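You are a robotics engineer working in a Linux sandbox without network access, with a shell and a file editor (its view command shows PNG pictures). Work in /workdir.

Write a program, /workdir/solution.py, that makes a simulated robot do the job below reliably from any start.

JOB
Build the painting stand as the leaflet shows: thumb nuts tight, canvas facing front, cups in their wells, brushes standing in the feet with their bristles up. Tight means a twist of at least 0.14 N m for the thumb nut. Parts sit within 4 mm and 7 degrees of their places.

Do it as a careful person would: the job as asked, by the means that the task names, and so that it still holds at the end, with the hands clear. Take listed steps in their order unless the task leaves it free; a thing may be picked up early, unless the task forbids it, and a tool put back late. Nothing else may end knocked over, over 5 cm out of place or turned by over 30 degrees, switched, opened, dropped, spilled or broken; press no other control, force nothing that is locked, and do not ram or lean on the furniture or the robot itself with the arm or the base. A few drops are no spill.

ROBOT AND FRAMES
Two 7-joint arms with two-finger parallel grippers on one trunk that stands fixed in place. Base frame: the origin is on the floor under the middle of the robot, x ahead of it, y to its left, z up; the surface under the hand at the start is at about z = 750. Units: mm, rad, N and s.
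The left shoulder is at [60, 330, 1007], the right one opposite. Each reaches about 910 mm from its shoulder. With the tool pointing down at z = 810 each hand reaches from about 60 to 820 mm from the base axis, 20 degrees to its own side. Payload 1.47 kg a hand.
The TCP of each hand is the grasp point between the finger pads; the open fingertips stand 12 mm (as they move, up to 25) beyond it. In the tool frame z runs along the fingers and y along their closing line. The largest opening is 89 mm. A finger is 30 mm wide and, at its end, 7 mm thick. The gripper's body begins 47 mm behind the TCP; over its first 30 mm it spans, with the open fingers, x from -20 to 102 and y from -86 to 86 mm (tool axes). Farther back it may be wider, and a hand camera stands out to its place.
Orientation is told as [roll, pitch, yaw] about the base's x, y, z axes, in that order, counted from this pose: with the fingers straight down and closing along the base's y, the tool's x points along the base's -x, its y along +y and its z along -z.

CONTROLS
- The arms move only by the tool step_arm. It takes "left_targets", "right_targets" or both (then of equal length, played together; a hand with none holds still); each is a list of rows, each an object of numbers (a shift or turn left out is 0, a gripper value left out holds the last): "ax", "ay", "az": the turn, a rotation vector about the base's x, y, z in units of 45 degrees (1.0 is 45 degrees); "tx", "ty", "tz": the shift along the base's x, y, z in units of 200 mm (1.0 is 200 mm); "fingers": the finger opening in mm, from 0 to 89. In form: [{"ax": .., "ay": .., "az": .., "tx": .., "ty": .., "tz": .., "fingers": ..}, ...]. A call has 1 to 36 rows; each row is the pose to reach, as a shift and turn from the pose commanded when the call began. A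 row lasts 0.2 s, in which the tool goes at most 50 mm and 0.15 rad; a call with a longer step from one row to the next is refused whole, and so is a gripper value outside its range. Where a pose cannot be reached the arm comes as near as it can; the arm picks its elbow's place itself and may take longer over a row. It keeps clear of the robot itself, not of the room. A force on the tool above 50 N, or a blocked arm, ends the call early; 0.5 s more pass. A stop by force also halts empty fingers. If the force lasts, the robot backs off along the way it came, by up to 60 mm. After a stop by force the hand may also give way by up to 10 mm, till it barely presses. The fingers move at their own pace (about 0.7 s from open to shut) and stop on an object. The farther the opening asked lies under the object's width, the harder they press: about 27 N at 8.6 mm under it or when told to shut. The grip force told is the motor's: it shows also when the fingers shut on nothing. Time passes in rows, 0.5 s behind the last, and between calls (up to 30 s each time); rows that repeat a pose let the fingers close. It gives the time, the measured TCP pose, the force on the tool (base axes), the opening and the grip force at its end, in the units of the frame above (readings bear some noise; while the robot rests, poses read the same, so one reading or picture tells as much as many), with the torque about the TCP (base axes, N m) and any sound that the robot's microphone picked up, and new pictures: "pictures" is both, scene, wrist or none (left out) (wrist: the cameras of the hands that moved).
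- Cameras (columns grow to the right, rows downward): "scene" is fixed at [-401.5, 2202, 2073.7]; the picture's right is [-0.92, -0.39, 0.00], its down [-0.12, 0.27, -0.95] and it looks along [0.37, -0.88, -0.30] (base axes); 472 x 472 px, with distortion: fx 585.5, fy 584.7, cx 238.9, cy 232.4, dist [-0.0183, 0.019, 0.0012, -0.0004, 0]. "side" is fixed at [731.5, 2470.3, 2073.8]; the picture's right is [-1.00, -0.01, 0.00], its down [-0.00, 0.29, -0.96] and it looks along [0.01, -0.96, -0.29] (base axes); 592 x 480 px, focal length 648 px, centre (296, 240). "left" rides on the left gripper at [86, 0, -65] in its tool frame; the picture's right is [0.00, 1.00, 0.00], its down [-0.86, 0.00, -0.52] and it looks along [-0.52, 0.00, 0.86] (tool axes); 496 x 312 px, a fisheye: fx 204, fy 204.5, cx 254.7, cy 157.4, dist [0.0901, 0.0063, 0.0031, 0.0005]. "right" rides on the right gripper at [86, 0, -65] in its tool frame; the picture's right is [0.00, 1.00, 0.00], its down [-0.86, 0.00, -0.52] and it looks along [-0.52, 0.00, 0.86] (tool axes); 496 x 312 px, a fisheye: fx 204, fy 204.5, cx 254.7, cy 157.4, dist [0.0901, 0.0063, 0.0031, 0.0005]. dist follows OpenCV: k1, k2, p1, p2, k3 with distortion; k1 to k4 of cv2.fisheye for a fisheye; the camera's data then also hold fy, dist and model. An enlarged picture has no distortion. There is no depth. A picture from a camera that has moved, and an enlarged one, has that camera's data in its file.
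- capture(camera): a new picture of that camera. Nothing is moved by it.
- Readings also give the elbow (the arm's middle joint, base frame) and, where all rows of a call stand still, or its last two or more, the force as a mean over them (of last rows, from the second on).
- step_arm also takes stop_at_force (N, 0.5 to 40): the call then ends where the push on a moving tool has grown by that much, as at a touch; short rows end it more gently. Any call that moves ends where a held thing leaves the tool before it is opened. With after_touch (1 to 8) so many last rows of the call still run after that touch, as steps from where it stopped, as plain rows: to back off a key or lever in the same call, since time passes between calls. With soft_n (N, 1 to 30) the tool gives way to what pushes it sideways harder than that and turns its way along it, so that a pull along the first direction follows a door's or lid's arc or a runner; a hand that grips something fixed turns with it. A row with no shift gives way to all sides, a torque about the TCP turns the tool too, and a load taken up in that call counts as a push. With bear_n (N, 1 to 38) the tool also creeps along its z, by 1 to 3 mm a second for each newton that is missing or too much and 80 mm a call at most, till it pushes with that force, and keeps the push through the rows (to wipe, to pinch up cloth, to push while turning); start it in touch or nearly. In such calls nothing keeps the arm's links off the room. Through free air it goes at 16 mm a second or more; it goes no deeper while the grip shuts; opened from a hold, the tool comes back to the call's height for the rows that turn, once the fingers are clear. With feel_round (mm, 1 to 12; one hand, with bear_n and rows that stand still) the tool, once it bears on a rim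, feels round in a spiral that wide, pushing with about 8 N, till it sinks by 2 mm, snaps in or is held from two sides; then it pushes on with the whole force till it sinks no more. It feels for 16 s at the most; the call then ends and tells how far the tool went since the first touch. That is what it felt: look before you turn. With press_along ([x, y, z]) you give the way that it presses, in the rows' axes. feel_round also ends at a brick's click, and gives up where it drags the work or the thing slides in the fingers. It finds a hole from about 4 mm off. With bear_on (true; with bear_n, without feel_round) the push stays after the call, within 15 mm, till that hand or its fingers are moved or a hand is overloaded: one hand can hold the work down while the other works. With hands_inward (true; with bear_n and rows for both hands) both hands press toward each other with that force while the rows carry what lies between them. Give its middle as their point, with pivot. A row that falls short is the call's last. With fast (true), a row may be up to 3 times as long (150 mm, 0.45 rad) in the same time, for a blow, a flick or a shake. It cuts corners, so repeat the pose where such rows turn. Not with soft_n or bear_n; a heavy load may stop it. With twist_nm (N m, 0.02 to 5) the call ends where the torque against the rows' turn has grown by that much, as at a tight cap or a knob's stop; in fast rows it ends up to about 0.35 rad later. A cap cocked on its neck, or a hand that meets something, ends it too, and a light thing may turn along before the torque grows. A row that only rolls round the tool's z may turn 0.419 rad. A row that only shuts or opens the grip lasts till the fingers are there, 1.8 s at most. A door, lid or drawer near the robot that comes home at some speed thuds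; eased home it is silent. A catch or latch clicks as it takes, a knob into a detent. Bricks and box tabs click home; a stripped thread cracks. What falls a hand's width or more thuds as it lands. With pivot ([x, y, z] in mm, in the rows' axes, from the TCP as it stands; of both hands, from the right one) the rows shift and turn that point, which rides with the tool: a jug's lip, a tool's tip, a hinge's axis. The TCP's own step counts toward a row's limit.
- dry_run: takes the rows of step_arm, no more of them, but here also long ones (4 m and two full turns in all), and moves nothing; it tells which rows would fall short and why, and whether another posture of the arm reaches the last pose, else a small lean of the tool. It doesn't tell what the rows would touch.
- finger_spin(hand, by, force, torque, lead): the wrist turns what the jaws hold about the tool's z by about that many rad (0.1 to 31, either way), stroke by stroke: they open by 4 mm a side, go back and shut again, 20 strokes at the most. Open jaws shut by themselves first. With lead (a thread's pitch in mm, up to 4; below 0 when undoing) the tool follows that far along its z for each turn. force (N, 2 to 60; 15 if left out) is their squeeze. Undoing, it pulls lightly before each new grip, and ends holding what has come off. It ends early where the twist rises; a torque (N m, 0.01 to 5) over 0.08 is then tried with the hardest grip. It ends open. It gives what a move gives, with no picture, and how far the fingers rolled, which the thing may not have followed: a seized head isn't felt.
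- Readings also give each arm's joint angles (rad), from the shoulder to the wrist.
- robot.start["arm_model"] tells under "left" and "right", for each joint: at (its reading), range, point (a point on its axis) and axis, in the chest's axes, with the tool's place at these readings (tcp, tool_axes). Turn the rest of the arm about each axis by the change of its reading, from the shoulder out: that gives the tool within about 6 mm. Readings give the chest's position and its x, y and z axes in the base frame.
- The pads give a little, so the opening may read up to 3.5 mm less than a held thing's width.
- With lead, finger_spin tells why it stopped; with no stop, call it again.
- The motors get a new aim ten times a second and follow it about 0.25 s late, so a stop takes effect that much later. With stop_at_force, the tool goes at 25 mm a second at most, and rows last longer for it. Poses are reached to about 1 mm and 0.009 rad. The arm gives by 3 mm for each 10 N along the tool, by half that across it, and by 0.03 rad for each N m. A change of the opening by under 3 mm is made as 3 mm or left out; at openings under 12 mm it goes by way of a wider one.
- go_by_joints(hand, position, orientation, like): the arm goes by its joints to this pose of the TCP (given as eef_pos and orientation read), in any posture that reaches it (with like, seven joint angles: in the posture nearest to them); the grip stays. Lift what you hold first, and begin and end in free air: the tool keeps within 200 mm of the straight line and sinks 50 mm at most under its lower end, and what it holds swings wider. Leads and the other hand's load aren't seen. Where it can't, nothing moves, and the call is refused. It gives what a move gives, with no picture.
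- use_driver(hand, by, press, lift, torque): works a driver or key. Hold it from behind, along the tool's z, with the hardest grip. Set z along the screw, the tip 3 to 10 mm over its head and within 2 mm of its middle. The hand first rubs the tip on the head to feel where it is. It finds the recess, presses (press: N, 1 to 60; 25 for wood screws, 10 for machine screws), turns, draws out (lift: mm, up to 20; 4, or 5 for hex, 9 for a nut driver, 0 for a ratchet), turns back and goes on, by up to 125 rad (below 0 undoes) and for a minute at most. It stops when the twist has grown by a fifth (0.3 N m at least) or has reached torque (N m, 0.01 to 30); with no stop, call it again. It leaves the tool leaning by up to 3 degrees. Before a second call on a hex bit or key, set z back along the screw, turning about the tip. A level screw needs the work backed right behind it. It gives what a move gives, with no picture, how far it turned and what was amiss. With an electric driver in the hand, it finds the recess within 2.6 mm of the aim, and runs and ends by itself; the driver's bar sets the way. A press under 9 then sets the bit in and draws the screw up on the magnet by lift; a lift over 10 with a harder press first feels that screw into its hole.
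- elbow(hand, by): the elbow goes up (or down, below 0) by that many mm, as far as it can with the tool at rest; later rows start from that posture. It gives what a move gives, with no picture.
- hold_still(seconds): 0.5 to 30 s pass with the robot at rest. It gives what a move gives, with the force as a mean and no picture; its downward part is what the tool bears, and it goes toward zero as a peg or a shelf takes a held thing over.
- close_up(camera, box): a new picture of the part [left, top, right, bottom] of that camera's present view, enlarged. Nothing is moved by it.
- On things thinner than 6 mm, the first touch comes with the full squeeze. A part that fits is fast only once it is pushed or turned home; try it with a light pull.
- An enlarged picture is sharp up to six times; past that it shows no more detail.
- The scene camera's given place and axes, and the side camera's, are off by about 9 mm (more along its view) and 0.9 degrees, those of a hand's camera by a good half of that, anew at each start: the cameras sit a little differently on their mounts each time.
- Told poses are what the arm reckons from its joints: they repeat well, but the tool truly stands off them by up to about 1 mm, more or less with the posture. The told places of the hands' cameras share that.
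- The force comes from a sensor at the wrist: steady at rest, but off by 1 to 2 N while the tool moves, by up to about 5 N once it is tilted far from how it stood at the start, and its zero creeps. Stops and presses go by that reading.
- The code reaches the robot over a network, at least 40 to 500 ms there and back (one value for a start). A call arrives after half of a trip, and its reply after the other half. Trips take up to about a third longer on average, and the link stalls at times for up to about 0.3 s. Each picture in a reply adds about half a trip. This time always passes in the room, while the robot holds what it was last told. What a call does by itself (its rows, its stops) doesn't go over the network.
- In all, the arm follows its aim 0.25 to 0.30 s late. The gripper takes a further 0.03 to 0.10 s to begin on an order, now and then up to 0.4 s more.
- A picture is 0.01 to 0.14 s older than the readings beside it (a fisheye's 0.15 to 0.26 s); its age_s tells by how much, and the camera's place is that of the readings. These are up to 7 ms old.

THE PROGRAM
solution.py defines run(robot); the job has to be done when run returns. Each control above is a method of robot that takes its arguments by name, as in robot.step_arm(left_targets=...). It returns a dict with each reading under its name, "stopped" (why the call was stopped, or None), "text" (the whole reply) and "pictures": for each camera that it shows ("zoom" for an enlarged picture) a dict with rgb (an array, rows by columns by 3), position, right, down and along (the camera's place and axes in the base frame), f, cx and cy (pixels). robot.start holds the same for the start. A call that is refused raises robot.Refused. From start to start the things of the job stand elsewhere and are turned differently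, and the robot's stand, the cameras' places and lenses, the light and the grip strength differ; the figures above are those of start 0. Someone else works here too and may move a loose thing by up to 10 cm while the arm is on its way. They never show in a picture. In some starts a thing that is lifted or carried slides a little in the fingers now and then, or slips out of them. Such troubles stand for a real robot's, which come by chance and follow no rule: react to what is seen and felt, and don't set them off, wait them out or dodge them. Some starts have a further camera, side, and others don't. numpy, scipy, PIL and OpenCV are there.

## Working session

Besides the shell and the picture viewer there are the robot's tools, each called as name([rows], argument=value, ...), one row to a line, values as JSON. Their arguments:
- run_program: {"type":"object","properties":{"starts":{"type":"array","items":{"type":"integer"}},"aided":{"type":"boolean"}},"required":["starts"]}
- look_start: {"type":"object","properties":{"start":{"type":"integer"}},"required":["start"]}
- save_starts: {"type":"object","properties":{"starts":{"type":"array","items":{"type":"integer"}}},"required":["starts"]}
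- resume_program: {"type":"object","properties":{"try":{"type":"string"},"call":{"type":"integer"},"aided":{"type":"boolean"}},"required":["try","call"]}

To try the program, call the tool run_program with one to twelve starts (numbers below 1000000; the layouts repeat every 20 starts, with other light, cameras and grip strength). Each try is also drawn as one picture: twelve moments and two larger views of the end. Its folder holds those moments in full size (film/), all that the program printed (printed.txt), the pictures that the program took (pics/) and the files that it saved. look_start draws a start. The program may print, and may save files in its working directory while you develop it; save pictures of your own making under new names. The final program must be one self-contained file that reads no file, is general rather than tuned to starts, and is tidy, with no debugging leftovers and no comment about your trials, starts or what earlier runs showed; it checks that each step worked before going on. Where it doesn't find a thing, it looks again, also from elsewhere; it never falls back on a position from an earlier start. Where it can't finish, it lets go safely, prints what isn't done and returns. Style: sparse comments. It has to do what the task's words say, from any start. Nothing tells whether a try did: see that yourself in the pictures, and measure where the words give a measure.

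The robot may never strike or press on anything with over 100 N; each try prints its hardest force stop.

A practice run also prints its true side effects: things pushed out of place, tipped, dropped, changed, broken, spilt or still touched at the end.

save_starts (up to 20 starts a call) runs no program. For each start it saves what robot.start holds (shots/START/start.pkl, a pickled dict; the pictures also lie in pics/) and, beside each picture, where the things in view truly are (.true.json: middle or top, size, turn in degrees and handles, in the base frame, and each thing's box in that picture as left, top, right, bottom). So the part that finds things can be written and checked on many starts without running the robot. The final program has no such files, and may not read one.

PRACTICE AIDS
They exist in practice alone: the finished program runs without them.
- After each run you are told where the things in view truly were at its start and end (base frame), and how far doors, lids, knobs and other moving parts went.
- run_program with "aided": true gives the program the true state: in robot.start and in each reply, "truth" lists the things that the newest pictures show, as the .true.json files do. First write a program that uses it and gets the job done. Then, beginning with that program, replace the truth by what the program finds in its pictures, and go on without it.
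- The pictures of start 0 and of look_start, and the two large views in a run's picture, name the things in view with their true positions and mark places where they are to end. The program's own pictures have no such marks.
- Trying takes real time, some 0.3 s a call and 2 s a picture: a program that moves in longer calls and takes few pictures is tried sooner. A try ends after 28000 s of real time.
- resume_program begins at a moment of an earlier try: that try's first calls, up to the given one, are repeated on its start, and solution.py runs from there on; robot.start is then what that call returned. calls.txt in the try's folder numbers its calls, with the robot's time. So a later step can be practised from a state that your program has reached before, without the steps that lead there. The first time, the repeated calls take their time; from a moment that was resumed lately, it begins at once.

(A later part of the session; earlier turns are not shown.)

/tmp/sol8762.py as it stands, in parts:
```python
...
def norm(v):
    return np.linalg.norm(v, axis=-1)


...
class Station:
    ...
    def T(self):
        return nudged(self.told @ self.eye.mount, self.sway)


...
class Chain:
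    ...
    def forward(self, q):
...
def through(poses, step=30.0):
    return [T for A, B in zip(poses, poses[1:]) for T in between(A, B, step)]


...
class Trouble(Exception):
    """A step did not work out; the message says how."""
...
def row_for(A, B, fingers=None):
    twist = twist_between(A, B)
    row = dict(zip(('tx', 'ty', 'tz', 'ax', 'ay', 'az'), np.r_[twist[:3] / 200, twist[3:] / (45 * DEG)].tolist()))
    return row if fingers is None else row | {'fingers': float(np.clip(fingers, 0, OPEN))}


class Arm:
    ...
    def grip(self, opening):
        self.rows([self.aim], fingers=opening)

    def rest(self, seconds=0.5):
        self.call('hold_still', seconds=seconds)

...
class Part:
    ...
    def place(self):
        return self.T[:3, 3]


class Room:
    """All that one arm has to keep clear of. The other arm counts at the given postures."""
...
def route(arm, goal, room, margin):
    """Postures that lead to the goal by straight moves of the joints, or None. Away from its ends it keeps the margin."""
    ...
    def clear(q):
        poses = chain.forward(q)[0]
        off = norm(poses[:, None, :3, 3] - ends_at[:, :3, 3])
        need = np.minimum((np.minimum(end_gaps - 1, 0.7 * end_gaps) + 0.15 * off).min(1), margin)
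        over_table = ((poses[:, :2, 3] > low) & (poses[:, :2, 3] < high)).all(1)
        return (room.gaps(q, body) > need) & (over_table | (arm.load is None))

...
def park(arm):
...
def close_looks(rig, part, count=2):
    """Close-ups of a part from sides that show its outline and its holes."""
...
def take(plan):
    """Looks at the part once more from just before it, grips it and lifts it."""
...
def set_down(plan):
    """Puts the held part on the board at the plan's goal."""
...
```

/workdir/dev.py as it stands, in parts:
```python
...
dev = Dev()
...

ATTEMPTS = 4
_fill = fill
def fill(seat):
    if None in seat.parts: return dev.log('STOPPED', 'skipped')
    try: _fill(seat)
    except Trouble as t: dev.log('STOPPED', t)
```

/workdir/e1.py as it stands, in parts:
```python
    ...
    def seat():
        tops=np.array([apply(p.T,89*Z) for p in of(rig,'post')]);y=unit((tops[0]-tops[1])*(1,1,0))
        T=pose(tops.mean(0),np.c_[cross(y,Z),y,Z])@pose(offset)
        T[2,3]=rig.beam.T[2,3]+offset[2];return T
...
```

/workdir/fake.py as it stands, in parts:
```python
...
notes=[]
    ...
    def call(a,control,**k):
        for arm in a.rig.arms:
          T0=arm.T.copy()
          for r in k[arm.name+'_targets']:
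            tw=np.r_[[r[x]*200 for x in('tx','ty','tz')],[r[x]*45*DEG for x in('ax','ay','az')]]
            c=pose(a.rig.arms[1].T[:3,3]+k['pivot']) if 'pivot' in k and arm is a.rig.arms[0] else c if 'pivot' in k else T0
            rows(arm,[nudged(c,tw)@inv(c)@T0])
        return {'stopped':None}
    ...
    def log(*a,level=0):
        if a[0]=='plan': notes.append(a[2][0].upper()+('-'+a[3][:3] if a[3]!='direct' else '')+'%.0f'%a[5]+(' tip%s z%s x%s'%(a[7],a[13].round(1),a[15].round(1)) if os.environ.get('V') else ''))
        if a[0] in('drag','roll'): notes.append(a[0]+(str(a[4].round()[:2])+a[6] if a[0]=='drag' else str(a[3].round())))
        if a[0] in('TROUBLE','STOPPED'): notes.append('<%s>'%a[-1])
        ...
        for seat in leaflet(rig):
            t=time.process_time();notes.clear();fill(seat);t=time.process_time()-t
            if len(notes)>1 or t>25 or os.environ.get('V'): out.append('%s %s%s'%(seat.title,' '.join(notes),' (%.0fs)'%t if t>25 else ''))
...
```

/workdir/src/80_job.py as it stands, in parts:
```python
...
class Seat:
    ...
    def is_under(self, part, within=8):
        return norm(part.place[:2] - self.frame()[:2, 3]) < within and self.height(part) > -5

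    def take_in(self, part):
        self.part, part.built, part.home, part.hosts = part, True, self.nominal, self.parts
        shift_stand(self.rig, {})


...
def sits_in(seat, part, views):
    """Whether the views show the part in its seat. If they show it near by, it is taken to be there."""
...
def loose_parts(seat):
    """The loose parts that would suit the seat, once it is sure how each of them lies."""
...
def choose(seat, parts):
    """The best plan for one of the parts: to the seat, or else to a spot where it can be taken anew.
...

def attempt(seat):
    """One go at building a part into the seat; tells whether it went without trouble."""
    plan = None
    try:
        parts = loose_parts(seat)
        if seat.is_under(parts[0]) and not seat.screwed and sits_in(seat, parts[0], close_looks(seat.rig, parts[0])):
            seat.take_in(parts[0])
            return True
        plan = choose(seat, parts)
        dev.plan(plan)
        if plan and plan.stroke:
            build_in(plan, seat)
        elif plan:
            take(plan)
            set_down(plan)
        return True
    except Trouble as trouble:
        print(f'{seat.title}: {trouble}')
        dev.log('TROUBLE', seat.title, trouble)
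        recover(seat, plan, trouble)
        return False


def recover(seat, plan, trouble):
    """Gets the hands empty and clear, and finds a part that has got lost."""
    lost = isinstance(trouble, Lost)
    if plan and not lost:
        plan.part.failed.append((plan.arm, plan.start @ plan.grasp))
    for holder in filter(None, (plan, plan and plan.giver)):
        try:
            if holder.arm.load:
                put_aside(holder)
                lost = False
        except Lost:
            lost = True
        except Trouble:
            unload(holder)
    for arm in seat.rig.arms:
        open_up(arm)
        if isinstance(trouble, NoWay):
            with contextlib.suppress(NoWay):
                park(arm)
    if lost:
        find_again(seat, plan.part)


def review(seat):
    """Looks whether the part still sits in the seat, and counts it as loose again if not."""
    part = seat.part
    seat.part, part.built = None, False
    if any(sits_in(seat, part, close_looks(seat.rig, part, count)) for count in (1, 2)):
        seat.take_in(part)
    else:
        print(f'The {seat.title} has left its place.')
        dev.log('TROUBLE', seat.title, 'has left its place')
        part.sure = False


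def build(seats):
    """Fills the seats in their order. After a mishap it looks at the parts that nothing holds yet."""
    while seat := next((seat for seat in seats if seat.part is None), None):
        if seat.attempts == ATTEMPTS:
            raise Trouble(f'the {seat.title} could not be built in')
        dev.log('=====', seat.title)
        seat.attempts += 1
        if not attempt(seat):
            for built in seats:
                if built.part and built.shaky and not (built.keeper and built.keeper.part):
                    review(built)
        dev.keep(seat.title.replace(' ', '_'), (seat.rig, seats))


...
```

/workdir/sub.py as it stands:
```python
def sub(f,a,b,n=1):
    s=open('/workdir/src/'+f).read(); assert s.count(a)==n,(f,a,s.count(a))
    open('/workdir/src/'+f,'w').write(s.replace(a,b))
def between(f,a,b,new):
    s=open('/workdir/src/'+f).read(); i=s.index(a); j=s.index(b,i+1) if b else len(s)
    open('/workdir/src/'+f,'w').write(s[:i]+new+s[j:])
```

```bash
cd /workdir && cat > p.py <<'E'
from sub import *
between('../dev.py','ATTEMPTS = 4',None,'''ATTEMPTS = 6
_build = build
def build(seats):
    seats = list(seats)
    while True:
        try: return _build(seats)
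        except Trouble as t:
            dev.log('STOPPED', t)
            bad = [next(s for s in seats if s.part is None)]
            for s in seats:
                if any(h in bad for h in s.hosts): bad.append(s)
            seats = [s for s in seats if s not in bad]
''')
between('80_job.py','def attempt(seat):','def recover(seat, plan, trouble):','''def attempt(seat):
    """One go at building a part into the seat; tells whether it went without trouble."""
    plan = None
    try:
        parts = loose_parts(seat)
        if seat.is_under(parts[0]) and not seat.screwed and sits_in(seat, parts[0], close_looks(seat.rig, parts[0])):
            seat.take_in(parts[0])
            return True
        plan = choose(seat, parts)
        dev.plan(plan)
        if plan and plan.stroke:
            build_in(plan, seat)
        elif plan:
            take(plan)
            set_down(plan)
        return True
    except Trouble as trouble:
        print(f'{seat.title}: {trouble}')
        dev.log('TROUBLE', seat.title, trouble)
        with noted():
            recover(seat, plan, trouble)
        return False


@contextlib.contextmanager
def noted():
    """Tells of a trouble and goes on."""
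    try:
        yield
    except Trouble as trouble:
        print(f'Trouble: {trouble}.')
        dev.log('TROUBLE noted', trouble)


''')
sub('80_job.py','''    part = seat.part
    seat.part, part.built = None, False
    if any(sits_in(seat, part, close_looks(seat.rig, part, count)) for count in (1, 2)):
        seat.take_in(part)
    else:
        print(f'The {seat.title} has left its place.')
        dev.log('TROUBLE', seat.title, 'has left its place')
        part.sure = False
''','''    part = seat.part
    seat.part, part.built, part.sure = None, False, False
    if not any(sits_in(seat, part, close_looks(seat.rig, part, count)) for count in (1, 2)):
        raise Trouble(f'the {seat.title} has left its place')
    seat.take_in(part)
''')
sub('80_job.py','''                    review(built)
''','''                    with noted():
                        review(built)
''')
sub('80_job.py','''        try:
            park(arm)
        except Trouble as trouble:
            print(f'Not parked: {trouble}.')
''','''        with noted():
            park(arm)
''')
sub('../fake.py','''            t=time.process_time();notes.clear();fill(seat);t=time.process_time()-t''','''            t=time.process_time();notes.clear();build([seat]);t=time.process_time()-t''')
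E
PYTHONPATH=. python3 p.py
cat > h2.py <<'E'
START=int(os.getcwd().split('start')[-1].split('/')[0]) if 'start' in os.getcwd() else 0
RNG=np.random.default_rng(START+int(time.time())%100000)
P_DROP=0.5
_build_in,_travel=build_in,travel
dev.drop=None; dev.dropped=set()
def build_in(plan,seat):
    dev.drop=None
    if seat.title not in dev.dropped and plan.part.lift and not plan.giver:
        dev.dropped.add(seat.title)
        if RNG.random()<P_DROP: dev.drop=plan
    try: return _build_in(plan,seat)
    finally: dev.drop=None
def travel(arm,goal):
    plan=dev.drop
    if not(plan and arm.load): return _travel(arm,goal)
    dev.drop=None
    room=Room(arm); path=route(arm,goal,room,20) or route(arm,goal,room,8)
    if path is None: return _travel(arm,goal)
    L=0 if RNG.random()<0.2 else RNG.uniform(60,330)
    qs=np.concatenate([np.linspace(a,b,40) for a,b in zip([arm.q]+path,path)])
    Ts=arm.chain.forward(qs)[0]; s=np.r_[0,np.cumsum(norm(np.diff(Ts[:,:3,3],axis=0)))]
    L=min(L,s[-1]); k=np.searchsorted(s,L); k0=np.searchsorted(s,max(L-70,0))
    if k0>2: _travel(arm,qs[k0])
    poses=through([arm.aim,*Ts[k0+1:k+1:max((k-k0)//2,1)]],40)[-30:] if k>k0 else []
    poses=list(poses)+[poses[-1] if len(poses) else arm.aim]*3
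    try:
        rows=[row_for(arm.aim,T,plan.width+12 if i>=len(poses)-5 else None) for i,T in enumerate(poses)]
        arm.call('step_arm',**{arm.name+'_targets':rows})
    except Trouble: arm.grip(plan.width+12)
    arm.aim=arm.T.copy(); arm.rest(); arm.grip(plan.shut)
    dev.log('DROP',plan.part.kind.name,'L',float(L),'at',plan.part.place.round(),'w',arm.width)
    raise Trouble('dropped on purpose')
E
python3 build.py h2.py && python3 -c "import solution" && cat sm.py
```

```text
"""python3 sm.py RUN [from-seat]: compact summary of each start's log"""
import sys,glob,re
for d in sorted(glob.glob(f'runs/{int(sys.argv[1]):03d}_start*'),key=lambda d:int(d.split('start')[1])):
    if len(sys.argv)>3 and d.split('start')[1] not in sys.argv[3].split(','): continue
    out=[];cur=d[5:]+':';on=len(sys.argv)<3 or sys.argv[2]=='-';last=''
    for l in open(d+'/log.txt'):
        m=re.match(r'\[(\d+) (\d+)s c(\d+)\] (.*)',l)
        if not m: continue
        n,t,c,x=m.groups();w=x.split();last=f'end #{n} {t}s cpu{c}'
        f=lambda s:re.sub(r'\s+',' ',s).replace('[ ','[').replace(' ]',']')
        if w[0]=='=====':
            if on or not out: out.append(cur)
            cur=f' #{n} '+' '.join(w[1:])+':'; on=on or sys.argv[2] in x
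        elif w[0]=='plan': cur+=f' {w[2][0].upper()}'+('-DETOUR' if 'DETOUR' in x else '')
        elif w[0]=='take':
            if float(w[-1])<0.8: cur+=' take'+w[-1]
        elif w[0]=='down':
            if w[1]!='None': cur+=' DOWNSTOP'
        elif w[0]=='measure':
            s=re.search(r'\] (\d\.\d\d)',x[x.index(']')+1:]).group(1); cur+=' m' if float(s)>0.72 else ' m'+s[1:]
        elif w[0]=='watched':
            if w[1]!='True': cur+=' unwatched'
        elif w[0]=='descent': cur+=f' d{float(w[3]):.1f}'+('' if w[1]=='True' else '~')
        elif w[0]=='wiggled': cur+=f' w{float(w[1]):.1f}'
        elif w[0]=='after':
            v=[float(a) for a in re.search(r'\[(.*?)\]',x).group(1).split()];s=max(eval(re.findall(r'\[.*?\]',x)[1]))
            cur+=' ok' if max(map(abs,v[:3]))<1 and max(map(abs,v[3:5]))<30 and s>0.7 else ' after[%.1f %.1f %.1f|%.0f %.0f %.0f]%.2f'%(*v,s)
        elif w[0] in('TROUBLE','STOPPED','REFUSED'): cur+=f' <#{n} '+f(x)[:110].replace('TROUBLE ','')+'>'
        elif w[0] in('inspect','search','set'): cur+=' '+w[0]
        elif w[0]=='spun': cur+=' spun('+f(' '.join(w[1:]))[:int(60)]+')'
    print('\n'.join(out+[cur,'  '+last]))
```

run_program(starts=[0,1,2,3,4,6,7,9,11,13,16,18])

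```text
start 0: the program ran to its end; ended at 2893 s after 1509 calls; force stops 0; side effects: none; picture: runs/024_start0/film.png
truly, at the start (base frame, mm): upright post middle [642.0, 309.0, 775.0], turned -99.0 degrees; canvas ledge middle [492.0, 315.0, 769.0], turned -90.0 degrees; canvas clamp middle [574.0, -230.0, 769.0], turned -90.0 degrees; head rail middle [368.0, 247.0, 763.0], turned 100.0 degrees; oil dipper cup middle [620.0, -365.0, 776.0], turned -90.0 degrees; middle mast middle [561.0, 310.0, 773.0], turned 0.0 degrees; cross foot middle [517.0, -230.0, 775.0], turned 0.0 degrees; height block middle [486.0, -401.0, 777.0], turned 12.0 degrees; short detail brush middle [638.0, 20.0, 772.0], turned 180.0 degrees; thick washer middle [420.0, -155.0, 771.0], turned -90.0 degrees; cross foot middle [469.0, -230.0, 775.0], turned 0.0 degrees; upright post middle [602.0, 309.0, 775.0], turned -99.0 degrees; height block middle [356.0, -364.0, 766.0], turned -101.0 degrees; thick washer middle [420.0, -210.0, 771.0], turned -90.0 degrees; small landscape canvas middle [638.0, -230.0, 812.0], turned -90.0 degrees; oil dipper cup middle [550.0, -365.0, 776.0], turned -90.0 degrees
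truly, at the end (base frame, mm): upright post middle [526.0, 86.0, 879.0], turned -92.0 degrees; canvas ledge middle [492.0, 315.0, 769.0], turned -90.0 degrees; canvas clamp middle [574.0, -230.0, 769.0], turned -90.0 degrees; head rail middle [367.0, 247.0, 762.0], turned 100.0 degrees; oil dipper cup middle [620.0, -365.0, 776.0], turned -90.0 degrees; middle mast middle [561.0, 310.0, 773.0], turned 0.0 degrees; cross foot middle [526.0, 120.0, 775.0], turned -90.0 degrees; height block middle [526.0, 86.0, 809.0], turned -2.0 degrees; short detail brush middle [459.0, -78.0, 832.0], turned -32.0 degrees; thick washer middle [374.0, -327.0, 759.0], turned 85.0 degrees; cross foot middle [524.0, -80.0, 775.0], turned -90.0 degrees; upright post middle [544.0, 213.0, 783.0], turned -170.0 degrees; height block middle [356.0, -365.0, 766.0], turned -101.0 degrees; thick washer middle [526.0, 86.0, 970.0], turned 48.0 degrees; small landscape canvas middle [638.0, -230.0, 812.0], turned -90.0 degrees; oil dipper cup middle [550.0, -365.0, 776.0], turned -90.0 degrees
left post: dropped on purpose
right post: no loose post is to be found
right post: no loose post is to be found
right post: no loose post is to be found
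right post: no loose post is to be found
right post: no loose post is to be found
right post: no loose post is to be found
left block: dropped on purpose
left washer: dropped on purpose
left washer: the left washer does not sit in its place
left washer: the left washer does not sit in its place
left washer: the left washer does not sit in its place
left washer: the left washer does not sit in its place
left washer: the left washer does not sit in its place
left nut: the left nut does not sit in its place
right brush: dropped on purpose
Not done: right post, right block, ledge, canvas, clamp, rail, mast, left washer, right washer, right nut, left cup, right cup.

start 1: the program ran to its end; ended at 5530 s after 4391 calls; force stops 0; side effects: mini block0 on the floor; picture: runs/024_start1/film.png
truly, at the start (base frame, mm): upright post middle [642.0, 259.0, 775.0], turned -86.0 degrees; canvas ledge middle [492.0, 265.0, 769.0], turned -90.0 degrees; canvas clamp middle [574.0, -280.0, 769.0], turned -90.0 degrees; head rail middle [396.0, 232.0, 768.0], turned -81.0 degrees; oil dipper cup middle [605.0, -404.0, 776.0], turned 49.0 degrees; middle mast middle [561.0, 260.0, 773.0], turned 0.0 degrees; cross foot middle [726.0, -385.0, 763.0], turned -162.0 degrees; height block middle [367.0, -392.0, 770.0], turned 22.0 degrees; short detail brush middle [638.0, -30.0, 772.0], turned 180.0 degrees; thick washer middle [420.0, -205.0, 771.0], turned -90.0 degrees; cross foot middle [460.0, -289.0, 775.0], turned 0.0 degrees; upright post middle [602.0, 259.0, 775.0], turned -86.0 degrees; height block middle [488.0, -402.0, 777.0], turned 21.0 degrees; thick washer middle [420.0, -260.0, 771.0], turned -90.0 degrees; small landscape canvas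 middle [638.0, -280.0, 812.0], turned -90.0 degrees; oil dipper cup middle [550.0, -399.0, 776.0], turned 130.0 degrees
truly, at the end (base frame, mm): upright post middle [526.0, -97.0, 879.0], turned -91.0 degrees; canvas ledge middle [520.0, -31.0, 828.0], turned -90.0 degrees; canvas clamp middle [513.0, -31.0, 931.0], turned -90.0 degrees; head rail middle [526.0, -32.0, 974.0], turned -90.0 degrees; oil dipper cup middle [520.0, 70.0, 847.0], turned 69.0 degrees; middle mast middle [424.0, 151.0, 882.0], turned 91.0 degrees; cross foot middle [525.0, 69.0, 775.0], turned -90.0 degrees; height block middle [-435.0, -236.0, 15.0], turned -16.0 degrees; short detail brush middle [638.0, -30.0, 772.0], turned 180.0 degrees; thick washer middle [525.0, -97.0, 982.0], turned 69.0 degrees; cross foot middle [548.0, -35.0, 807.0], turned -98.0 degrees; upright post middle [525.0, 35.0, 879.0], turned -91.0 degrees; height block middle [525.0, 35.0, 809.0], turned -90.0 degrees; thick washer middle [526.0, 35.0, 982.0], turned -30.0 degrees; small landscape canvas middle [509.0, -33.0, 877.0], turned -90.0 degrees; oil dipper cup middle [562.0, -175.0, 777.0], turned 177.0 degrees
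left foot: dropped on purpose
right foot: no loose foot is to be found
right foot: no loose foot is to be found
right foot: no loose foot is to be found
right foot: no loose foot is to be found
right foot: no loose foot is to be found
right foot: no loose foot is to be found
left post: dropped on purpose
right post: dropped on purpose
left block: dropped on purpose
right block: the block is not where it was
right block: no loose block is to be found
right block: no loose block is to be found
right block: no loose block is to be found
right block: no loose block is to be found
right block: no loose block is to be found
clamp: dropped on purpose
Trouble: the canvas has left its place.
canvas: the canvas does not sit in its place
mast: the mast does not go in
mast: the mast does not go in
mast: the mast does not go in
mast: the mast does not go in
mast: the mast does not go in
mast: the mast does not go in
left washer: dropped on purpose
right washer: dropped on purpose
right washer: the washer lies askew
right cup: dropped on purpose
right cup: no loose cup is to be found
right cup: no loose cup is to be found
right cup: no loose cup is to be found
right cup: no loose cup is to be found
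right cup: no loose cup is to be found
Not done: right foot, right block, mast, right cup, right brush.

start 2: the program ran to its end; ended at 2640 s after 1908 calls; force stops 0; side effects: none; picture: runs/024_start2/film.png
truly, at the start (base frame, mm): upright post middle [692.0, 309.0, 775.0], turned -90.0 degrees; canvas ledge middle [542.0, 315.0, 769.0], turned -90.0 degrees; canvas clamp middle [624.0, -230.0, 769.0], turned -90.0 degrees; head rail middle [431.0, 222.0, 765.0], turned 78.0 degrees; oil dipper cup middle [670.0, -365.0, 776.0], turned -90.0 degrees; middle mast middle [611.0, 310.0, 773.0], turned 0.0 degrees; cross foot middle [763.0, -362.0, 763.0], turned 26.0 degrees; height block middle [414.0, -324.0, 765.0], turned 52.0 degrees; short detail brush middle [688.0, 20.0, 772.0], turned 180.0 degrees; thick washer middle [470.0, -155.0, 771.0], turned -90.0 degrees; cross foot middle [519.0, -230.0, 775.0], turned 0.0 degrees; upright post middle [652.0, 309.0, 775.0], turned -90.0 degrees; height block middle [531.0, -383.0, 777.0], turned -75.0 degrees; thick washer middle [470.0, -210.0, 771.0], turned -90.0 degrees; small landscape canvas middle [688.0, -230.0, 812.0], turned -90.0 degrees; oil dipper cup middle [613.0, -345.0, 776.0], turned 79.0 degrees
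truly, at the end (base frame, mm): upright post middle [575.0, -46.0, 879.0], turned -91.0 degrees; canvas ledge middle [570.0, 20.0, 831.0], turned -91.0 degrees; canvas clamp middle [563.0, 20.0, 932.0], turned -91.0 degrees; head rail middle [576.0, 20.0, 974.0], turned -90.0 degrees; oil dipper cup middle [618.0, -188.0, 777.0], turned -117.0 degrees; middle mast middle [575.0, 20.0, 888.0], turned -90.0 degrees; cross foot middle [574.0, -80.0, 775.0], turned -90.0 degrees; height block middle [576.0, 86.0, 809.0], turned -2.0 degrees; short detail brush middle [513.0, -78.0, 832.0], turned 61.0 degrees; thick washer middle [577.0, 85.0, 982.0], turned -61.0 degrees; cross foot middle [576.0, 120.0, 775.0], turned -90.0 degrees; upright post middle [576.0, 85.0, 879.0], turned -91.0 degrees; height block middle [575.0, -46.0, 809.0], turned -91.0 degrees; thick washer middle [576.0, -46.0, 982.0], turned 154.0 degrees; small landscape canvas middle [559.0, 21.0, 880.0], turned -91.0 degrees; oil dipper cup middle [571.0, 122.0, 844.0], turned 27.0 degrees
right foot: the foot lies askew
right post: dropped on purpose
right block: dropped on purpose
clamp: dropped on purpose
rail: dropped on purpose
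mast: dropped on purpose
mast: the mast lies askew
mast: the mast is not between the fingers
right washer: dropped on purpose
left nut: dropped on purpose
right nut: dropped on purpose
right nut: the nut lies askew
left cup: dropped on purpose
right cup: dropped on purpose
right cup: no loose cup is to be found
right cup: no loose cup is to be found
right cup: no loose cup is to be found
right cup: no loose cup is to be found
right cup: no loose cup is to be found
Not done: right cup.

start 3: the program ran to its end; ended at 2239 s after 1817 calls; force stops 0; side effects: none; picture: runs/024_start3/film.png
truly, at the start (base frame, mm): upright post middle [642.0, 359.0, 775.0], turned -101.0 degrees; canvas ledge middle [492.0, 365.0, 769.0], turned -90.0 degrees; canvas clamp middle [574.0, -180.0, 769.0], turned -90.0 degrees; head rail middle [355.0, 387.0, 756.0], turned 101.0 degrees; oil dipper cup middle [620.0, -315.0, 776.0], turned -90.0 degrees; middle mast middle [561.0, 360.0, 773.0], turned 0.0 degrees; cross foot middle [517.0, -180.0, 775.0], turned 0.0 degrees; height block middle [417.0, -349.0, 777.0], turned -21.0 degrees; short detail brush middle [638.0, 70.0, 772.0], turned 180.0 degrees; thick washer middle [420.0, -105.0, 771.0], turned -90.0 degrees; cross foot middle [469.0, -180.0, 775.0], turned 0.0 degrees; upright post middle [602.0, 359.0, 775.0], turned -101.0 degrees; height block middle [355.0, -345.0, 765.0], turned -126.0 degrees; thick washer middle [420.0, -160.0, 771.0], turned -90.0 degrees; small landscape canvas middle [638.0, -180.0, 812.0], turned -90.0 degrees; oil dipper cup middle [550.0, -315.0, 776.0], turned -90.0 degrees
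truly, at the end (base frame, mm): upright post middle [580.0, -126.0, 789.0], turned 50.0 degrees; canvas ledge middle [492.0, 365.0, 769.0], turned -90.0 degrees; canvas clamp middle [576.0, -189.0, 769.0], turned -91.0 degrees; head rail middle [355.0, 387.0, 756.0], turned 101.0 degrees; oil dipper cup middle [620.0, -315.0, 776.0], turned -90.0 degrees; middle mast middle [561.0, 360.0, 773.0], turned 0.0 degrees; cross foot middle [526.0, -30.0, 775.0], turned -89.0 degrees; height block middle [601.0, -99.0, 793.0], turned 52.0 degrees; short detail brush middle [462.0, -32.0, 832.0], turned 90.0 degrees; thick washer middle [515.0, -208.0, 776.0], turned 134.0 degrees; cross foot middle [525.0, 170.0, 775.0], turned -90.0 degrees; upright post middle [490.0, 74.0, 793.0], turned 90.0 degrees; height block middle [355.0, -345.0, 765.0], turned -126.0 degrees; thick washer middle [420.0, -160.0, 771.0], turned -90.0 degrees; small landscape canvas middle [638.0, -180.0, 812.0], turned -91.0 degrees; oil dipper cup middle [550.0, -315.0, 776.0], turned -90.0 degrees
right foot: dropped on purpose
left post: dropped on purpose
right post: no loose post is to be found
right post: no loose post is to be found
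right post: no loose post is to be found
right post: no loose post is to be found
right post: no loose post is to be found
right post: no loose post is to be found
left block: dropped on purpose
left washer: the left washer does not sit in its place
left washer: the left washer does not sit in its place
left nut: dropped on purpose
Trouble: the left washer has left its place.
left washer: the left washer does not sit in its place
left washer: the left washer does not sit in its place
left nut: the left nut does not go in
Trouble: the left washer has left its place.
left nut: the right arm was stopped on its way
left nut: the left arm was stopped on its way
left nut: no loose nut is to be found
Not done: right post, right block, ledge, canvas, clamp, rail, mast, left washer, right washer, left nut, right nut, left cup, right cup.

start 4: the program ran to its end; ended at 3960 s after 2917 calls; force stops 0; side effects: none; picture: runs/024_start4/film.png
truly, at the start (base frame, mm): upright post middle [592.0, 209.0, 775.0], turned -78.0 degrees; canvas ledge middle [442.0, 215.0, 769.0], turned -90.0 degrees; canvas clamp middle [530.0, -532.0, 765.0], turned 177.0 degrees; head rail middle [350.0, 232.0, 768.0], turned 106.0 degrees; oil dipper cup middle [570.0, -465.0, 776.0], turned -90.0 degrees; middle mast middle [511.0, 210.0, 773.0], turned 0.0 degrees; cross foot middle [467.0, -330.0, 775.0], turned 0.0 degrees; height block middle [395.0, -499.0, 777.0], turned -125.0 degrees; short detail brush middle [588.0, -80.0, 772.0], turned 180.0 degrees; thick washer middle [370.0, -255.0, 771.0], turned -90.0 degrees; cross foot middle [419.0, -330.0, 775.0], turned 0.0 degrees; upright post middle [552.0, 209.0, 775.0], turned -78.0 degrees;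 height block middle [345.0, -444.0, 777.0], turned -179.0 degrees; thick washer middle [370.0, -310.0, 771.0], turned -90.0 degrees; small landscape canvas middle [588.0, -330.0, 812.0], turned -90.0 degrees; oil dipper cup middle [500.0, -465.0, 776.0], turned -90.0 degrees
truly, at the end (base frame, mm): upright post middle [475.0, -147.0, 879.0], turned -1.0 degrees; canvas ledge middle [469.0, -81.0, 831.0], turned -90.0 degrees; canvas clamp middle [463.0, -81.0, 932.0], turned -91.0 degrees; head rail middle [449.0, 111.0, 808.0], turned 107.0 degrees; oil dipper cup middle [469.0, 21.0, 844.0], turned -41.0 degrees; middle mast middle [511.0, 210.0, 773.0], turned 0.0 degrees; cross foot middle [475.0, 20.0, 775.0], turned -90.0 degrees; height block middle [475.0, -15.0, 809.0], turned 90.0 degrees; short detail brush middle [410.0, -181.0, 832.0], turned 75.0 degrees; thick washer middle [480.0, -128.0, 941.0], turned -143.0 degrees; cross foot middle [474.0, -181.0, 775.0], turned -90.0 degrees; upright post middle [475.0, -14.0, 879.0], turned -90.0 degrees; height block middle [474.0, -147.0, 809.0], turned -1.0 degrees; thick washer middle [475.0, -147.0, 970.0], turned -107.0 degrees; small landscape canvas middle [458.0, -81.0, 880.0], turned -90.0 degrees; oil dipper cup middle [520.0, -313.0, 777.0], turned -104.0 degrees
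right foot: dropped on purpose
right block: dropped on purpose
ledge: dropped on purpose
rail: dropped on purpose
rail: no loose rail is to be found
rail: no loose rail is to be found
rail: no loose rail is to be found
rail: no loose rail is to be found
rail: no loose rail is to be found
left washer: the left washer does not sit in its place
left washer: the left washer does not sit in its place
left washer: the left washer does not sit in its place
left washer: the left washer does not sit in its place
left washer: the left washer does not sit in its place
left washer: the left washer does not sit in its place
right washer: dropped on purpose
right washer: the right washer does not sit in its place
right washer: the right washer does not sit in its place
right washer: the right washer does not sit in its place
right washer: the right washer does not sit in its place
right washer: the right washer does not sit in its place
left nut: dropped on purpose
right cup: dropped on purpose
right cup: no loose cup is to be found
right cup: no loose cup is to be found
right cup: no loose cup is to be found
right cup: no loose cup is to be found
right cup: no loose cup is to be found
left brush: dropped on purpose
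Not done: rail, mast, left washer, right washer, right cup.

start 6: the program ran to its end; ended at 2716 s after 1995 calls; force stops 1, the hardest at 50 N; side effects: none; picture: runs/024_start6/film.png
truly, at the start (base frame, mm): upright post middle [542.0, 309.0, 775.0], turned -86.0 degrees; canvas ledge middle [392.0, 315.0, 769.0], turned -90.0 degrees; canvas clamp middle [474.0, -230.0, 769.0], turned -90.0 degrees; head rail middle [283.0, 342.0, 766.0], turned 112.0 degrees; oil dipper cup middle [520.0, -365.0, 776.0], turned -90.0 degrees; middle mast middle [461.0, 310.0, 773.0], turned 0.0 degrees; cross foot middle [417.0, -230.0, 775.0], turned 0.0 degrees; height block middle [264.0, -271.0, 765.0], turned 49.0 degrees; short detail brush middle [538.0, 20.0, 772.0], turned 180.0 degrees; thick washer middle [320.0, -155.0, 771.0], turned -90.0 degrees; cross foot middle [369.0, -230.0, 775.0], turned 0.0 degrees; upright post middle [502.0, 309.0, 775.0], turned -86.0 degrees; height block middle [297.0, -405.0, 777.0], turned 74.0 degrees; thick washer middle [320.0, -210.0, 771.0], turned -90.0 degrees; small landscape canvas middle [538.0, -230.0, 812.0], turned -90.0 degrees; oil dipper cup middle [450.0, -365.0, 776.0], turned -90.0 degrees
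truly, at the end (base frame, mm): upright post middle [427.0, 36.0, 800.0], turned 110.0 degrees; canvas ledge middle [391.0, 315.0, 769.0], turned -90.0 degrees; canvas clamp middle [474.0, -230.0, 769.0], turned -90.0 degrees; head rail middle [281.0, 341.0, 766.0], turned 111.0 degrees; oil dipper cup middle [520.0, -365.0, 776.0], turned -90.0 degrees; middle mast middle [461.0, 310.0, 773.0], turned 0.0 degrees; cross foot middle [472.0, 70.0, 775.0], turned -2.0 degrees; height block middle [264.0, -271.0, 765.0], turned 49.0 degrees; short detail brush middle [537.0, 20.0, 772.0], turned 180.0 degrees; thick washer middle [320.0, -155.0, 771.0], turned -90.0 degrees; cross foot middle [425.0, -80.0, 775.0], turned -90.0 degrees; upright post middle [400.0, 128.0, 813.0], turned 18.0 degrees; height block middle [297.0, -405.0, 777.0], turned 74.0 degrees; thick washer middle [320.0, -210.0, 771.0], turned -90.0 degrees; small landscape canvas middle [538.0, -230.0, 812.0], turned -90.0 degrees; oil dipper cup middle [450.0, -365.0, 776.0], turned -90.0 degrees
left foot: dropped on purpose
left foot: the foot can not be lined up with its place
left foot: the foot has slid too far in the fingers
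left foot: the foot can not be lined up with its place
left foot: the left foot does not sit in its place
left foot: the foot has slid too far in the fingers
right foot: dropped on purpose
left post: dropped on purpose
left post: the left post does not sit in its place
left post: no loose post is to be found
left post: no loose post is to be found
left post: no loose post is to be found
left post: no loose post is to be found
right post: no loose post is to be found
right post: no loose post is to be found
right post: no loose post is to be found
right post: no loose post is to be found
right post: no loose post is to be found
right post: no loose post is to be found
right brush: dropped on purpose
Not done: left foot, left post, right post, left block, right block, ledge, canvas, clamp, rail, mast, left washer, right washer, left nut, right nut, left cup, right cup, left brush.

start 7: the program ran to its end; ended at 1903 s after 1348 calls; force stops 0; side effects: none; picture: runs/024_start7/film.png
truly, at the start (base frame, mm): upright post middle [592.0, 259.0, 775.0], turned -93.0 degrees; canvas ledge middle [442.0, 265.0, 769.0], turned -90.0 degrees; canvas clamp middle [524.0, -280.0, 769.0], turned -90.0 degrees; head rail middle [315.0, 195.0, 763.0], turned -108.0 degrees; oil dipper cup middle [570.0, -415.0, 776.0], turned -90.0 degrees; middle mast middle [511.0, 260.0, 773.0], turned 0.0 degrees; cross foot middle [467.0, -280.0, 775.0], turned 0.0 degrees; height block middle [432.0, -439.0, 777.0], turned 36.0 degrees; short detail brush middle [588.0, -30.0, 772.0], turned 180.0 degrees; thick washer middle [370.0, -205.0, 771.0], turned -90.0 degrees; cross foot middle [305.0, -257.0, 763.0], turned -171.0 degrees; upright post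 middle [552.0, 259.0, 775.0], turned -93.0 degrees; height block middle [307.0, -430.0, 765.0], turned -60.0 degrees; thick washer middle [370.0, -260.0, 771.0], turned -90.0 degrees; small landscape canvas middle [588.0, -280.0, 812.0], turned -90.0 degrees; oil dipper cup middle [500.0, -415.0, 776.0], turned -90.0 degrees
truly, at the end (base frame, mm): upright post middle [475.0, 35.0, 879.0], turned -90.0 degrees; canvas ledge middle [469.0, -30.0, 831.0], turned -90.0 degrees; canvas clamp middle [462.0, -30.0, 932.0], turned -90.0 degrees; head rail middle [474.0, -30.0, 974.0], turned -90.0 degrees; oil dipper cup middle [469.0, 71.0, 844.0], turned -60.0 degrees; middle mast middle [475.0, -31.0, 888.0], turned -90.0 degrees; cross foot middle [474.0, -131.0, 775.0], turned -90.0 degrees; height block middle [474.0, -97.0, 809.0], turned -90.0 degrees; short detail brush middle [410.0, -131.0, 832.0], turned 2.0 degrees; thick washer middle [475.0, 35.0, 982.0], turned -83.0 degrees; cross foot middle [475.0, 69.0, 775.0], turned -90.0 degrees; upright post middle [474.0, -96.0, 879.0], turned 88.0 degrees; height block middle [475.0, 36.0, 809.0], turned -91.0 degrees; thick washer middle [475.0, -96.0, 982.0], turned -40.0 degrees; small landscape canvas middle [458.0, -30.0, 880.0], turned -90.0 degrees; oil dipper cup middle [468.0, -132.0, 844.0], turned 176.0 degrees
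left post: dropped on purpose
right post: the post can not be gripped where it lies
right block: dropped on purpose
rail: the rail is not where it was
right washer: dropped on purpose
left cup: dropped on purpose
right cup: dropped on purpose
left brush: dropped on purpose
right brush: dropped on purpose
The stand is built.

start 9: the program ran to its end; ended at 3606 s after 2697 calls; force stops 0; side effects: none; picture: runs/024_start9/film.png
truly, at the start (base frame, mm): upright post middle [742.0, 409.0, 775.0], turned -85.0 degrees; canvas ledge middle [591.0, 415.0, 769.0], turned -90.0 degrees; canvas clamp middle [674.0, -130.0, 769.0], turned -90.0 degrees; head rail middle [520.0, 385.0, 768.0], turned -90.0 degrees; oil dipper cup middle [720.0, -265.0, 776.0], turned -90.0 degrees; middle mast middle [661.0, 410.0, 773.0], turned 0.0 degrees; cross foot middle [617.0, -130.0, 775.0], turned 0.0 degrees; height block middle [577.0, -273.0, 777.0], turned 12.0 degrees; short detail brush middle [738.0, 120.0, 772.0], turned 180.0 degrees; thick washer middle [520.0, -55.0, 771.0], turned -90.0 degrees; cross foot middle [569.0, -130.0, 775.0], turned 0.0 degrees; upright post middle [702.0, 409.0, 775.0], turned -85.0 degrees; height block middle [499.0, -286.0, 777.0], turned -127.0 degrees; thick washer middle [520.0, -110.0, 771.0], turned -90.0 degrees; small landscape canvas middle [738.0, -130.0, 812.0], turned -90.0 degrees; oil dipper cup middle [650.0, -265.0, 776.0], turned -90.0 degrees
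truly, at the end (base frame, mm): upright post middle [624.0, 54.0, 879.0], turned -90.0 degrees; canvas ledge middle [619.0, 120.0, 827.0], turned -90.0 degrees; canvas clamp middle [611.0, 119.0, 931.0], turned -90.0 degrees; head rail middle [624.0, 120.0, 974.0], turned 90.0 degrees; oil dipper cup middle [618.0, 16.0, 832.0], turned 33.0 degrees; middle mast middle [625.0, 120.0, 888.0], turned -90.0 degrees; cross foot middle [625.0, 20.0, 775.0], turned -90.0 degrees; height block middle [625.0, 185.0, 809.0], turned 0.0 degrees; short detail brush middle [561.0, 20.0, 832.0], turned 75.0 degrees; thick washer middle [625.0, 185.0, 982.0], turned -70.0 degrees; cross foot middle [625.0, 220.0, 775.0], turned -90.0 degrees; upright post middle [625.0, 185.0, 879.0], turned -90.0 degrees; height block middle [175.0, 27.0, 61.0], turned 26.0 degrees; thick washer middle [624.0, 54.0, 982.0], turned -93.0 degrees; small landscape canvas middle [607.0, 116.0, 876.0], turned -91.0 degrees; oil dipper cup middle [619.0, 220.0, 848.0], turned -142.0 degrees
left foot: dropped on purpose
right foot: the foot is not where it was
right post: dropped on purpose
left block: dropped on purpose
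right block: no loose block is to be found
right block: no loose block is to be found
right block: no loose block is to be found
right block: no loose block is to be found
right block: no loose block is to be found
right block: no loose block is to be found
canvas: the canvas does not sit in its place
clamp: dropped on purpose
Trouble: the canvas has left its place.
rail: dropped on purpose
right washer: the washer is not where it was
right washer: the washer is not where it was
right washer: the washer is not where it was
right nut: dropped on purpose
right nut: the right nut does not get tight
Trouble: the right washer has left its place.
right washer: no loose washer is to be found
right washer: no loose washer is to be found
right nut: no loose nut is to be found
right nut: no loose nut is to be found
right nut: no loose nut is to be found
right nut: no loose nut is to be found
right cup: dropped on purpose
right brush: dropped on purpose
Not done: right block, right washer, right nut.

start 11: the program ran to its end; ended at 5572 s after 3675 calls; force stops 0; side effects: none; picture: runs/024_start11/film.png
truly, at the start (base frame, mm): upright post middle [542.0, 359.0, 775.0], turned -89.0 degrees; canvas ledge middle [392.0, 365.0, 769.0], turned -90.0 degrees; canvas clamp middle [474.0, -180.0, 769.0], turned -90.0 degrees; head rail middle [268.0, 344.0, 763.0], turned 103.0 degrees; oil dipper cup middle [507.0, -327.0, 776.0], turned -56.0 degrees; middle mast middle [461.0, 360.0, 773.0], turned 0.0 degrees; cross foot middle [417.0, -180.0, 775.0], turned 0.0 degrees; height block middle [400.0, -345.0, 777.0], turned 21.0 degrees; short detail brush middle [538.0, 70.0, 772.0], turned 180.0 degrees; thick washer middle [320.0, -105.0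, 771.0], turned -90.0 degrees; cross foot middle [369.0, -180.0, 775.0], turned 0.0 degrees; upright post middle [502.0, 359.0, 775.0], turned -89.0 degrees; height block middle [270.0, -214.0, 770.0], turned 91.0 degrees; thick washer middle [320.0, -160.0, 771.0], turned -90.0 degrees; small landscape canvas middle [538.0, -180.0, 812.0], turned -90.0 degrees; oil dipper cup middle [450.0, -315.0, 776.0], turned -90.0 degrees
truly, at the end (base frame, mm): upright post middle [425.0, 136.0, 879.0], turned -92.0 degrees; canvas ledge middle [419.0, 70.0, 831.0], turned -91.0 degrees; canvas clamp middle [474.0, -180.0, 769.0], turned -90.0 degrees; head rail middle [426.0, 70.0, 974.0], turned 90.0 degrees; oil dipper cup middle [418.0, -33.0, 844.0], turned 171.0 degrees; middle mast middle [425.0, 70.0, 888.0], turned -90.0 degrees; cross foot middle [426.0, -30.0, 797.0], turned -91.0 degrees; height block middle [424.0, 4.0, 809.0], turned -1.0 degrees; short detail brush middle [537.0, 80.0, 772.0], turned 178.0 degrees; thick washer middle [425.0, 136.0, 982.0], turned -15.0 degrees; cross foot middle [426.0, 170.0, 775.0], turned -90.0 degrees; upright post middle [424.0, 4.0, 879.0], turned 177.0 degrees; height block middle [425.0, 136.0, 809.0], turned 179.0 degrees; thick washer middle [425.0, 4.0, 982.0], turned -147.0 degrees; small landscape canvas middle [489.0, -176.0, 784.0], turned -91.0 degrees; oil dipper cup middle [420.0, 172.0, 844.0], turned -178.0 degrees
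left foot: dropped on purpose
left foot: the left arm was stopped on its way
right foot: dropped on purpose
right foot: no loose foot is to be found
right foot: no loose foot is to be found
right foot: no loose foot is to be found
right foot: no loose foot is to be found
right foot: no loose foot is to be found
right post: dropped on purpose
right post: the left arm was stopped on its way
right block: dropped on purpose
canvas: dropped on purpose
canvas: no loose canvas is to be found
canvas: no loose canvas is to be found
canvas: no loose canvas is to be found
canvas: no loose canvas is to be found
canvas: no loose canvas is to be found
clamp: the clamp is not where it was
clamp: no loose clamp is to be found
clamp: no loose clamp is to be found
clamp: no loose clamp is to be found
clamp: no loose clamp is to be found
clamp: no loose clamp is to be found
rail: dropped on purpose
mast: the mast is not between the fingers
left washer: dropped on purpose
left washer: the washer lies askew
right washer: dropped on purpose
left nut: the left arm was stopped on its way
right nut: no loose nut is to be found
right nut: no loose nut is to be found
right nut: no loose nut is to be found
left cup: dropped on purpose
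Not done: right foot, canvas, clamp, right brush.

start 13: the program ran to its end; ended at 6328 s after 3411 calls; force stops 2, the hardest at 50 N; side effects: none; picture: runs/024_start13/film.png
truly, at the start (base frame, mm): upright post middle [642.0, 309.0, 775.0], turned -88.0 degrees; canvas ledge middle [492.0, 315.0, 769.0], turned -90.0 degrees; canvas clamp middle [574.0, -230.0, 769.0], turned -90.0 degrees; head rail middle [399.0, 312.0, 768.0], turned -104.0 degrees; oil dipper cup middle [620.0, -365.0, 776.0], turned -90.0 degrees; middle mast middle [561.0, 310.0, 773.0], turned 0.0 degrees; cross foot middle [614.0, -472.0, 759.0], turned 84.0 degrees; height block middle [370.0, -289.0, 765.0], turned 14.0 degrees; short detail brush middle [638.0, 20.0, 772.0], turned 180.0 degrees; thick washer middle [420.0, -155.0, 771.0], turned -90.0 degrees; cross foot middle [469.0, -230.0, 775.0], turned 0.0 degrees; upright post middle [602.0, 309.0, 775.0], turned -88.0 degrees; height block middle [453.0, -377.0, 777.0], turned -38.0 degrees; thick washer middle [420.0, -210.0, 771.0], turned -90.0 degrees; small landscape canvas middle [638.0, -230.0, 812.0], turned -90.0 degrees; oil dipper cup middle [550.0, -365.0, 776.0], turned -90.0 degrees
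truly, at the end (base frame, mm): upright post middle [526.0, 86.0, 879.0], turned -91.0 degrees; canvas ledge middle [520.0, 20.0, 831.0], turned -91.0 degrees; canvas clamp middle [575.0, -230.0, 769.0], turned -90.0 degrees; head rail middle [526.0, 19.0, 974.0], turned -90.0 degrees; oil dipper cup middle [478.0, -148.0, 777.0], turned 71.0 degrees; middle mast middle [525.0, 20.0, 888.0], turned 90.0 degrees; cross foot middle [524.0, -80.0, 775.0], turned -90.0 degrees; height block middle [525.0, -46.0, 809.0], turned -91.0 degrees; short detail brush middle [461.0, 118.0, 832.0], turned 60.0 degrees; thick washer middle [526.0, -46.0, 982.0], turned -157.0 degrees; cross foot middle [525.0, 120.0, 775.0], turned -90.0 degrees; upright post middle [525.0, -46.0, 879.0], turned 178.0 degrees; height block middle [526.0, 86.0, 809.0], turned 89.0 degrees; thick washer middle [527.0, 85.0, 982.0], turned -72.0 degrees; small landscape canvas middle [617.0, -164.0, 784.0], turned -72.0 degrees; oil dipper cup middle [521.0, 121.0, 844.0], turned -37.0 degrees
left foot: dropped on purpose
right foot: dropped on purpose
right foot: the foot is not where it was
left post: dropped on purpose
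right post: dropped on purpose
left block: dropped on purpose
ledge: the ledge is not between the fingers
canvas: dropped on purpose
canvas: no loose canvas is to be found
canvas: no loose canvas is to be found
canvas: no loose canvas is to be found
canvas: no loose canvas is to be found
canvas: no loose canvas is to be found
clamp: the clamp lies askew
clamp: no loose clamp is to be found
clamp: no loose clamp is to be found
clamp: no loose clamp is to be found
clamp: no loose clamp is to be found
clamp: no loose clamp is to be found
rail: dropped on purpose
mast: dropped on purpose
left washer: dropped on purpose
right washer: dropped on purpose
left nut: the nut is not between the fingers
right nut: dropped on purpose
right cup: dropped on purpose
right cup: the cup can not be gripped where it lies
right cup: the cup can not be gripped where it lies
right cup: the cup can not be gripped where it lies
right cup: the cup can not be gripped where it lies
right cup: the cup can not be gripped where it lies
left brush: dropped on purpose
right brush: no loose brush is to be found
right brush: no loose brush is to be found
right brush: no loose brush is to be found
right brush: no loose brush is to be found
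right brush: no loose brush is to be found
right brush: no loose brush is to be found
Not done: canvas, clamp, right cup, right brush.

start 16: the program ran to its end; ended at 1839 s after 1213 calls; force stops 0; side effects: none; picture: runs/024_start16/film.png
truly, at the start (base frame, mm): upright post middle [742.0, 259.0, 775.0], turned -87.0 degrees; canvas ledge middle [592.0, 265.0, 769.0], turned -90.0 degrees; canvas clamp middle [674.0, -280.0, 769.0], turned -90.0 degrees; head rail middle [520.0, 235.0, 768.0], turned -90.0 degrees; oil dipper cup middle [720.0, -415.0, 776.0], turned -90.0 degrees; middle mast middle [661.0, 260.0, 773.0], turned 0.0 degrees; cross foot middle [617.0, -280.0, 775.0], turned 0.0 degrees; height block middle [585.0, -420.0, 777.0], turned -90.0 degrees; short detail brush middle [738.0, -30.0, 772.0], turned 180.0 degrees; thick washer middle [520.0, -205.0, 771.0], turned -90.0 degrees; cross foot middle [569.0, -280.0, 775.0], turned 0.0 degrees; upright post middle [702.0, 259.0, 775.0], turned -87.0 degrees; height block middle [472.0, -393.0, 771.0], turned 7.0 degrees; thick washer middle [520.0, -260.0, 771.0], turned -90.0 degrees; small landscape canvas middle [738.0, -280.0, 812.0], turned -90.0 degrees; oil dipper cup middle [637.0, -435.0, 776.0], turned -125.0 degrees
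truly, at the end (base frame, mm): upright post middle [778.0, 48.0, 756.0], turned 179.0 degrees; canvas ledge middle [592.0, 265.0, 769.0], turned -90.0 degrees; canvas clamp middle [674.0, -280.0, 769.0], turned -90.0 degrees; head rail middle [520.0, 235.0, 768.0], turned -90.0 degrees; oil dipper cup middle [720.0, -415.0, 776.0], turned -90.0 degrees; middle mast middle [661.0, 260.0, 773.0], turned 0.0 degrees; cross foot middle [624.0, -130.0, 775.0], turned -90.0 degrees; height block middle [626.0, 36.0, 809.0], turned 88.0 degrees; short detail brush middle [563.0, -132.0, 832.0], turned 75.0 degrees; thick washer middle [554.0, -160.0, 764.0], turned -29.0 degrees; cross foot middle [626.0, 70.0, 775.0], turned -90.0 degrees; upright post middle [626.0, 36.0, 879.0], turned -92.0 degrees; height block middle [444.0, -388.0, 766.0], turned -57.0 degrees; thick washer middle [626.0, 36.0, 970.0], turned -127.0 degrees; small landscape canvas middle [738.0, -280.0, 812.0], turned -90.0 degrees; oil dipper cup middle [637.0, -435.0, 776.0], turned -125.0 degrees
right foot: dropped on purpose
right post: dropped on purpose
right post: the post can not be gripped where it lies
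right post: the post can not be gripped where it lies
right post: the post can not be gripped where it lies
right post: the post can not be gripped where it lies
left block: dropped on purpose
left washer: dropped on purpose
left washer: the left washer does not sit in its place
left washer: the left washer does not sit in its place
left nut: dropped on purpose
Trouble: the left washer has left its place.
left washer: the left washer does not sit in its place
left washer: the left washer does not sit in its place
left nut: the nut is not where it was
right brush: dropped on purpose
Not done: right post, right block, ledge, canvas, clamp, rail, mast, left washer, right washer, right nut, left cup, right cup.

start 18: the program ran to its end; ended at 4258 s after 2416 calls; force stops 0; side effects: none; picture: runs/024_start18/film.png
truly, at the start (base frame, mm): upright post middle [542.0, 309.0, 775.0], turned -92.0 degrees; canvas ledge middle [392.0, 315.0, 769.0], turned -90.0 degrees; canvas clamp middle [442.0, -444.0, 765.0], turned -169.0 degrees; head rail middle [282.0, 223.0, 763.0], turned -90.0 degrees; oil dipper cup middle [520.0, -365.0, 776.0], turned -90.0 degrees; middle mast middle [461.0, 310.0, 773.0], turned 0.0 degrees; cross foot middle [417.0, -230.0, 775.0], turned 0.0 degrees; height block middle [368.0, -351.0, 777.0], turned 99.0 degrees; short detail brush middle [538.0, 20.0, 772.0], turned 180.0 degrees; thick washer middle [320.0, -155.0, 771.0], turned -90.0 degrees; cross foot middle [251.0, -209.0, 763.0], turned -2.0 degrees; upright post middle [502.0, 309.0, 775.0], turned -92.0 degrees; height block middle [295.0, -390.0, 777.0], turned -141.0 degrees; thick washer middle [320.0, -210.0, 771.0], turned -90.0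 degrees; small landscape canvas middle [538.0, -230.0, 812.0], turned -90.0 degrees; oil dipper cup middle [450.0, -365.0, 776.0], turned -90.0 degrees
truly, at the end (base frame, mm): upright post middle [425.0, 86.0, 879.0], turned -91.0 degrees; canvas ledge middle [420.0, 20.0, 831.0], turned -90.0 degrees; canvas clamp middle [413.0, 20.0, 845.0], turned -90.0 degrees; head rail middle [425.0, 19.0, 974.0], turned -91.0 degrees; oil dipper cup middle [418.0, -82.0, 844.0], turned 121.0 degrees; middle mast middle [425.0, 20.0, 888.0], turned -91.0 degrees; cross foot middle [424.0, -80.0, 775.0], turned -90.0 degrees; height block middle [426.0, 86.0, 809.0], turned 88.0 degrees; short detail brush middle [360.0, -80.0, 832.0], turned 74.0 degrees; thick washer middle [425.0, 85.0, 982.0], turned -71.0 degrees; cross foot middle [426.0, 120.0, 775.0], turned -90.0 degrees; upright post middle [424.0, -46.0, 879.0], turned -2.0 degrees; height block middle [425.0, -46.0, 809.0], turned -1.0 degrees; thick washer middle [425.0, -46.0, 982.0], turned -133.0 degrees; small landscape canvas middle [644.0, -157.0, 813.0], turned -106.0 degrees; oil dipper cup middle [420.0, 122.0, 844.0], turned -104.0 degrees
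left foot: the foot is not where it was
right foot: the foot is not between the fingers
right block: dropped on purpose
ledge: dropped on purpose
canvas: dropped on purpose
canvas: no loose canvas is to be found
canvas: no loose canvas is to be found
canvas: no loose canvas is to be found
canvas: no loose canvas is to be found
canvas: no loose canvas is to be found
clamp: the clamp does not sit in its place
clamp: no loose clamp is to be found
clamp: no loose clamp is to be found
clamp: no loose clamp is to be found
clamp: no loose clamp is to be found
clamp: no loose clamp is to be found
right washer: dropped on purpose
right nut: dropped on purpose
right cup: dropped on purpose
Not done: canvas, clamp.
```

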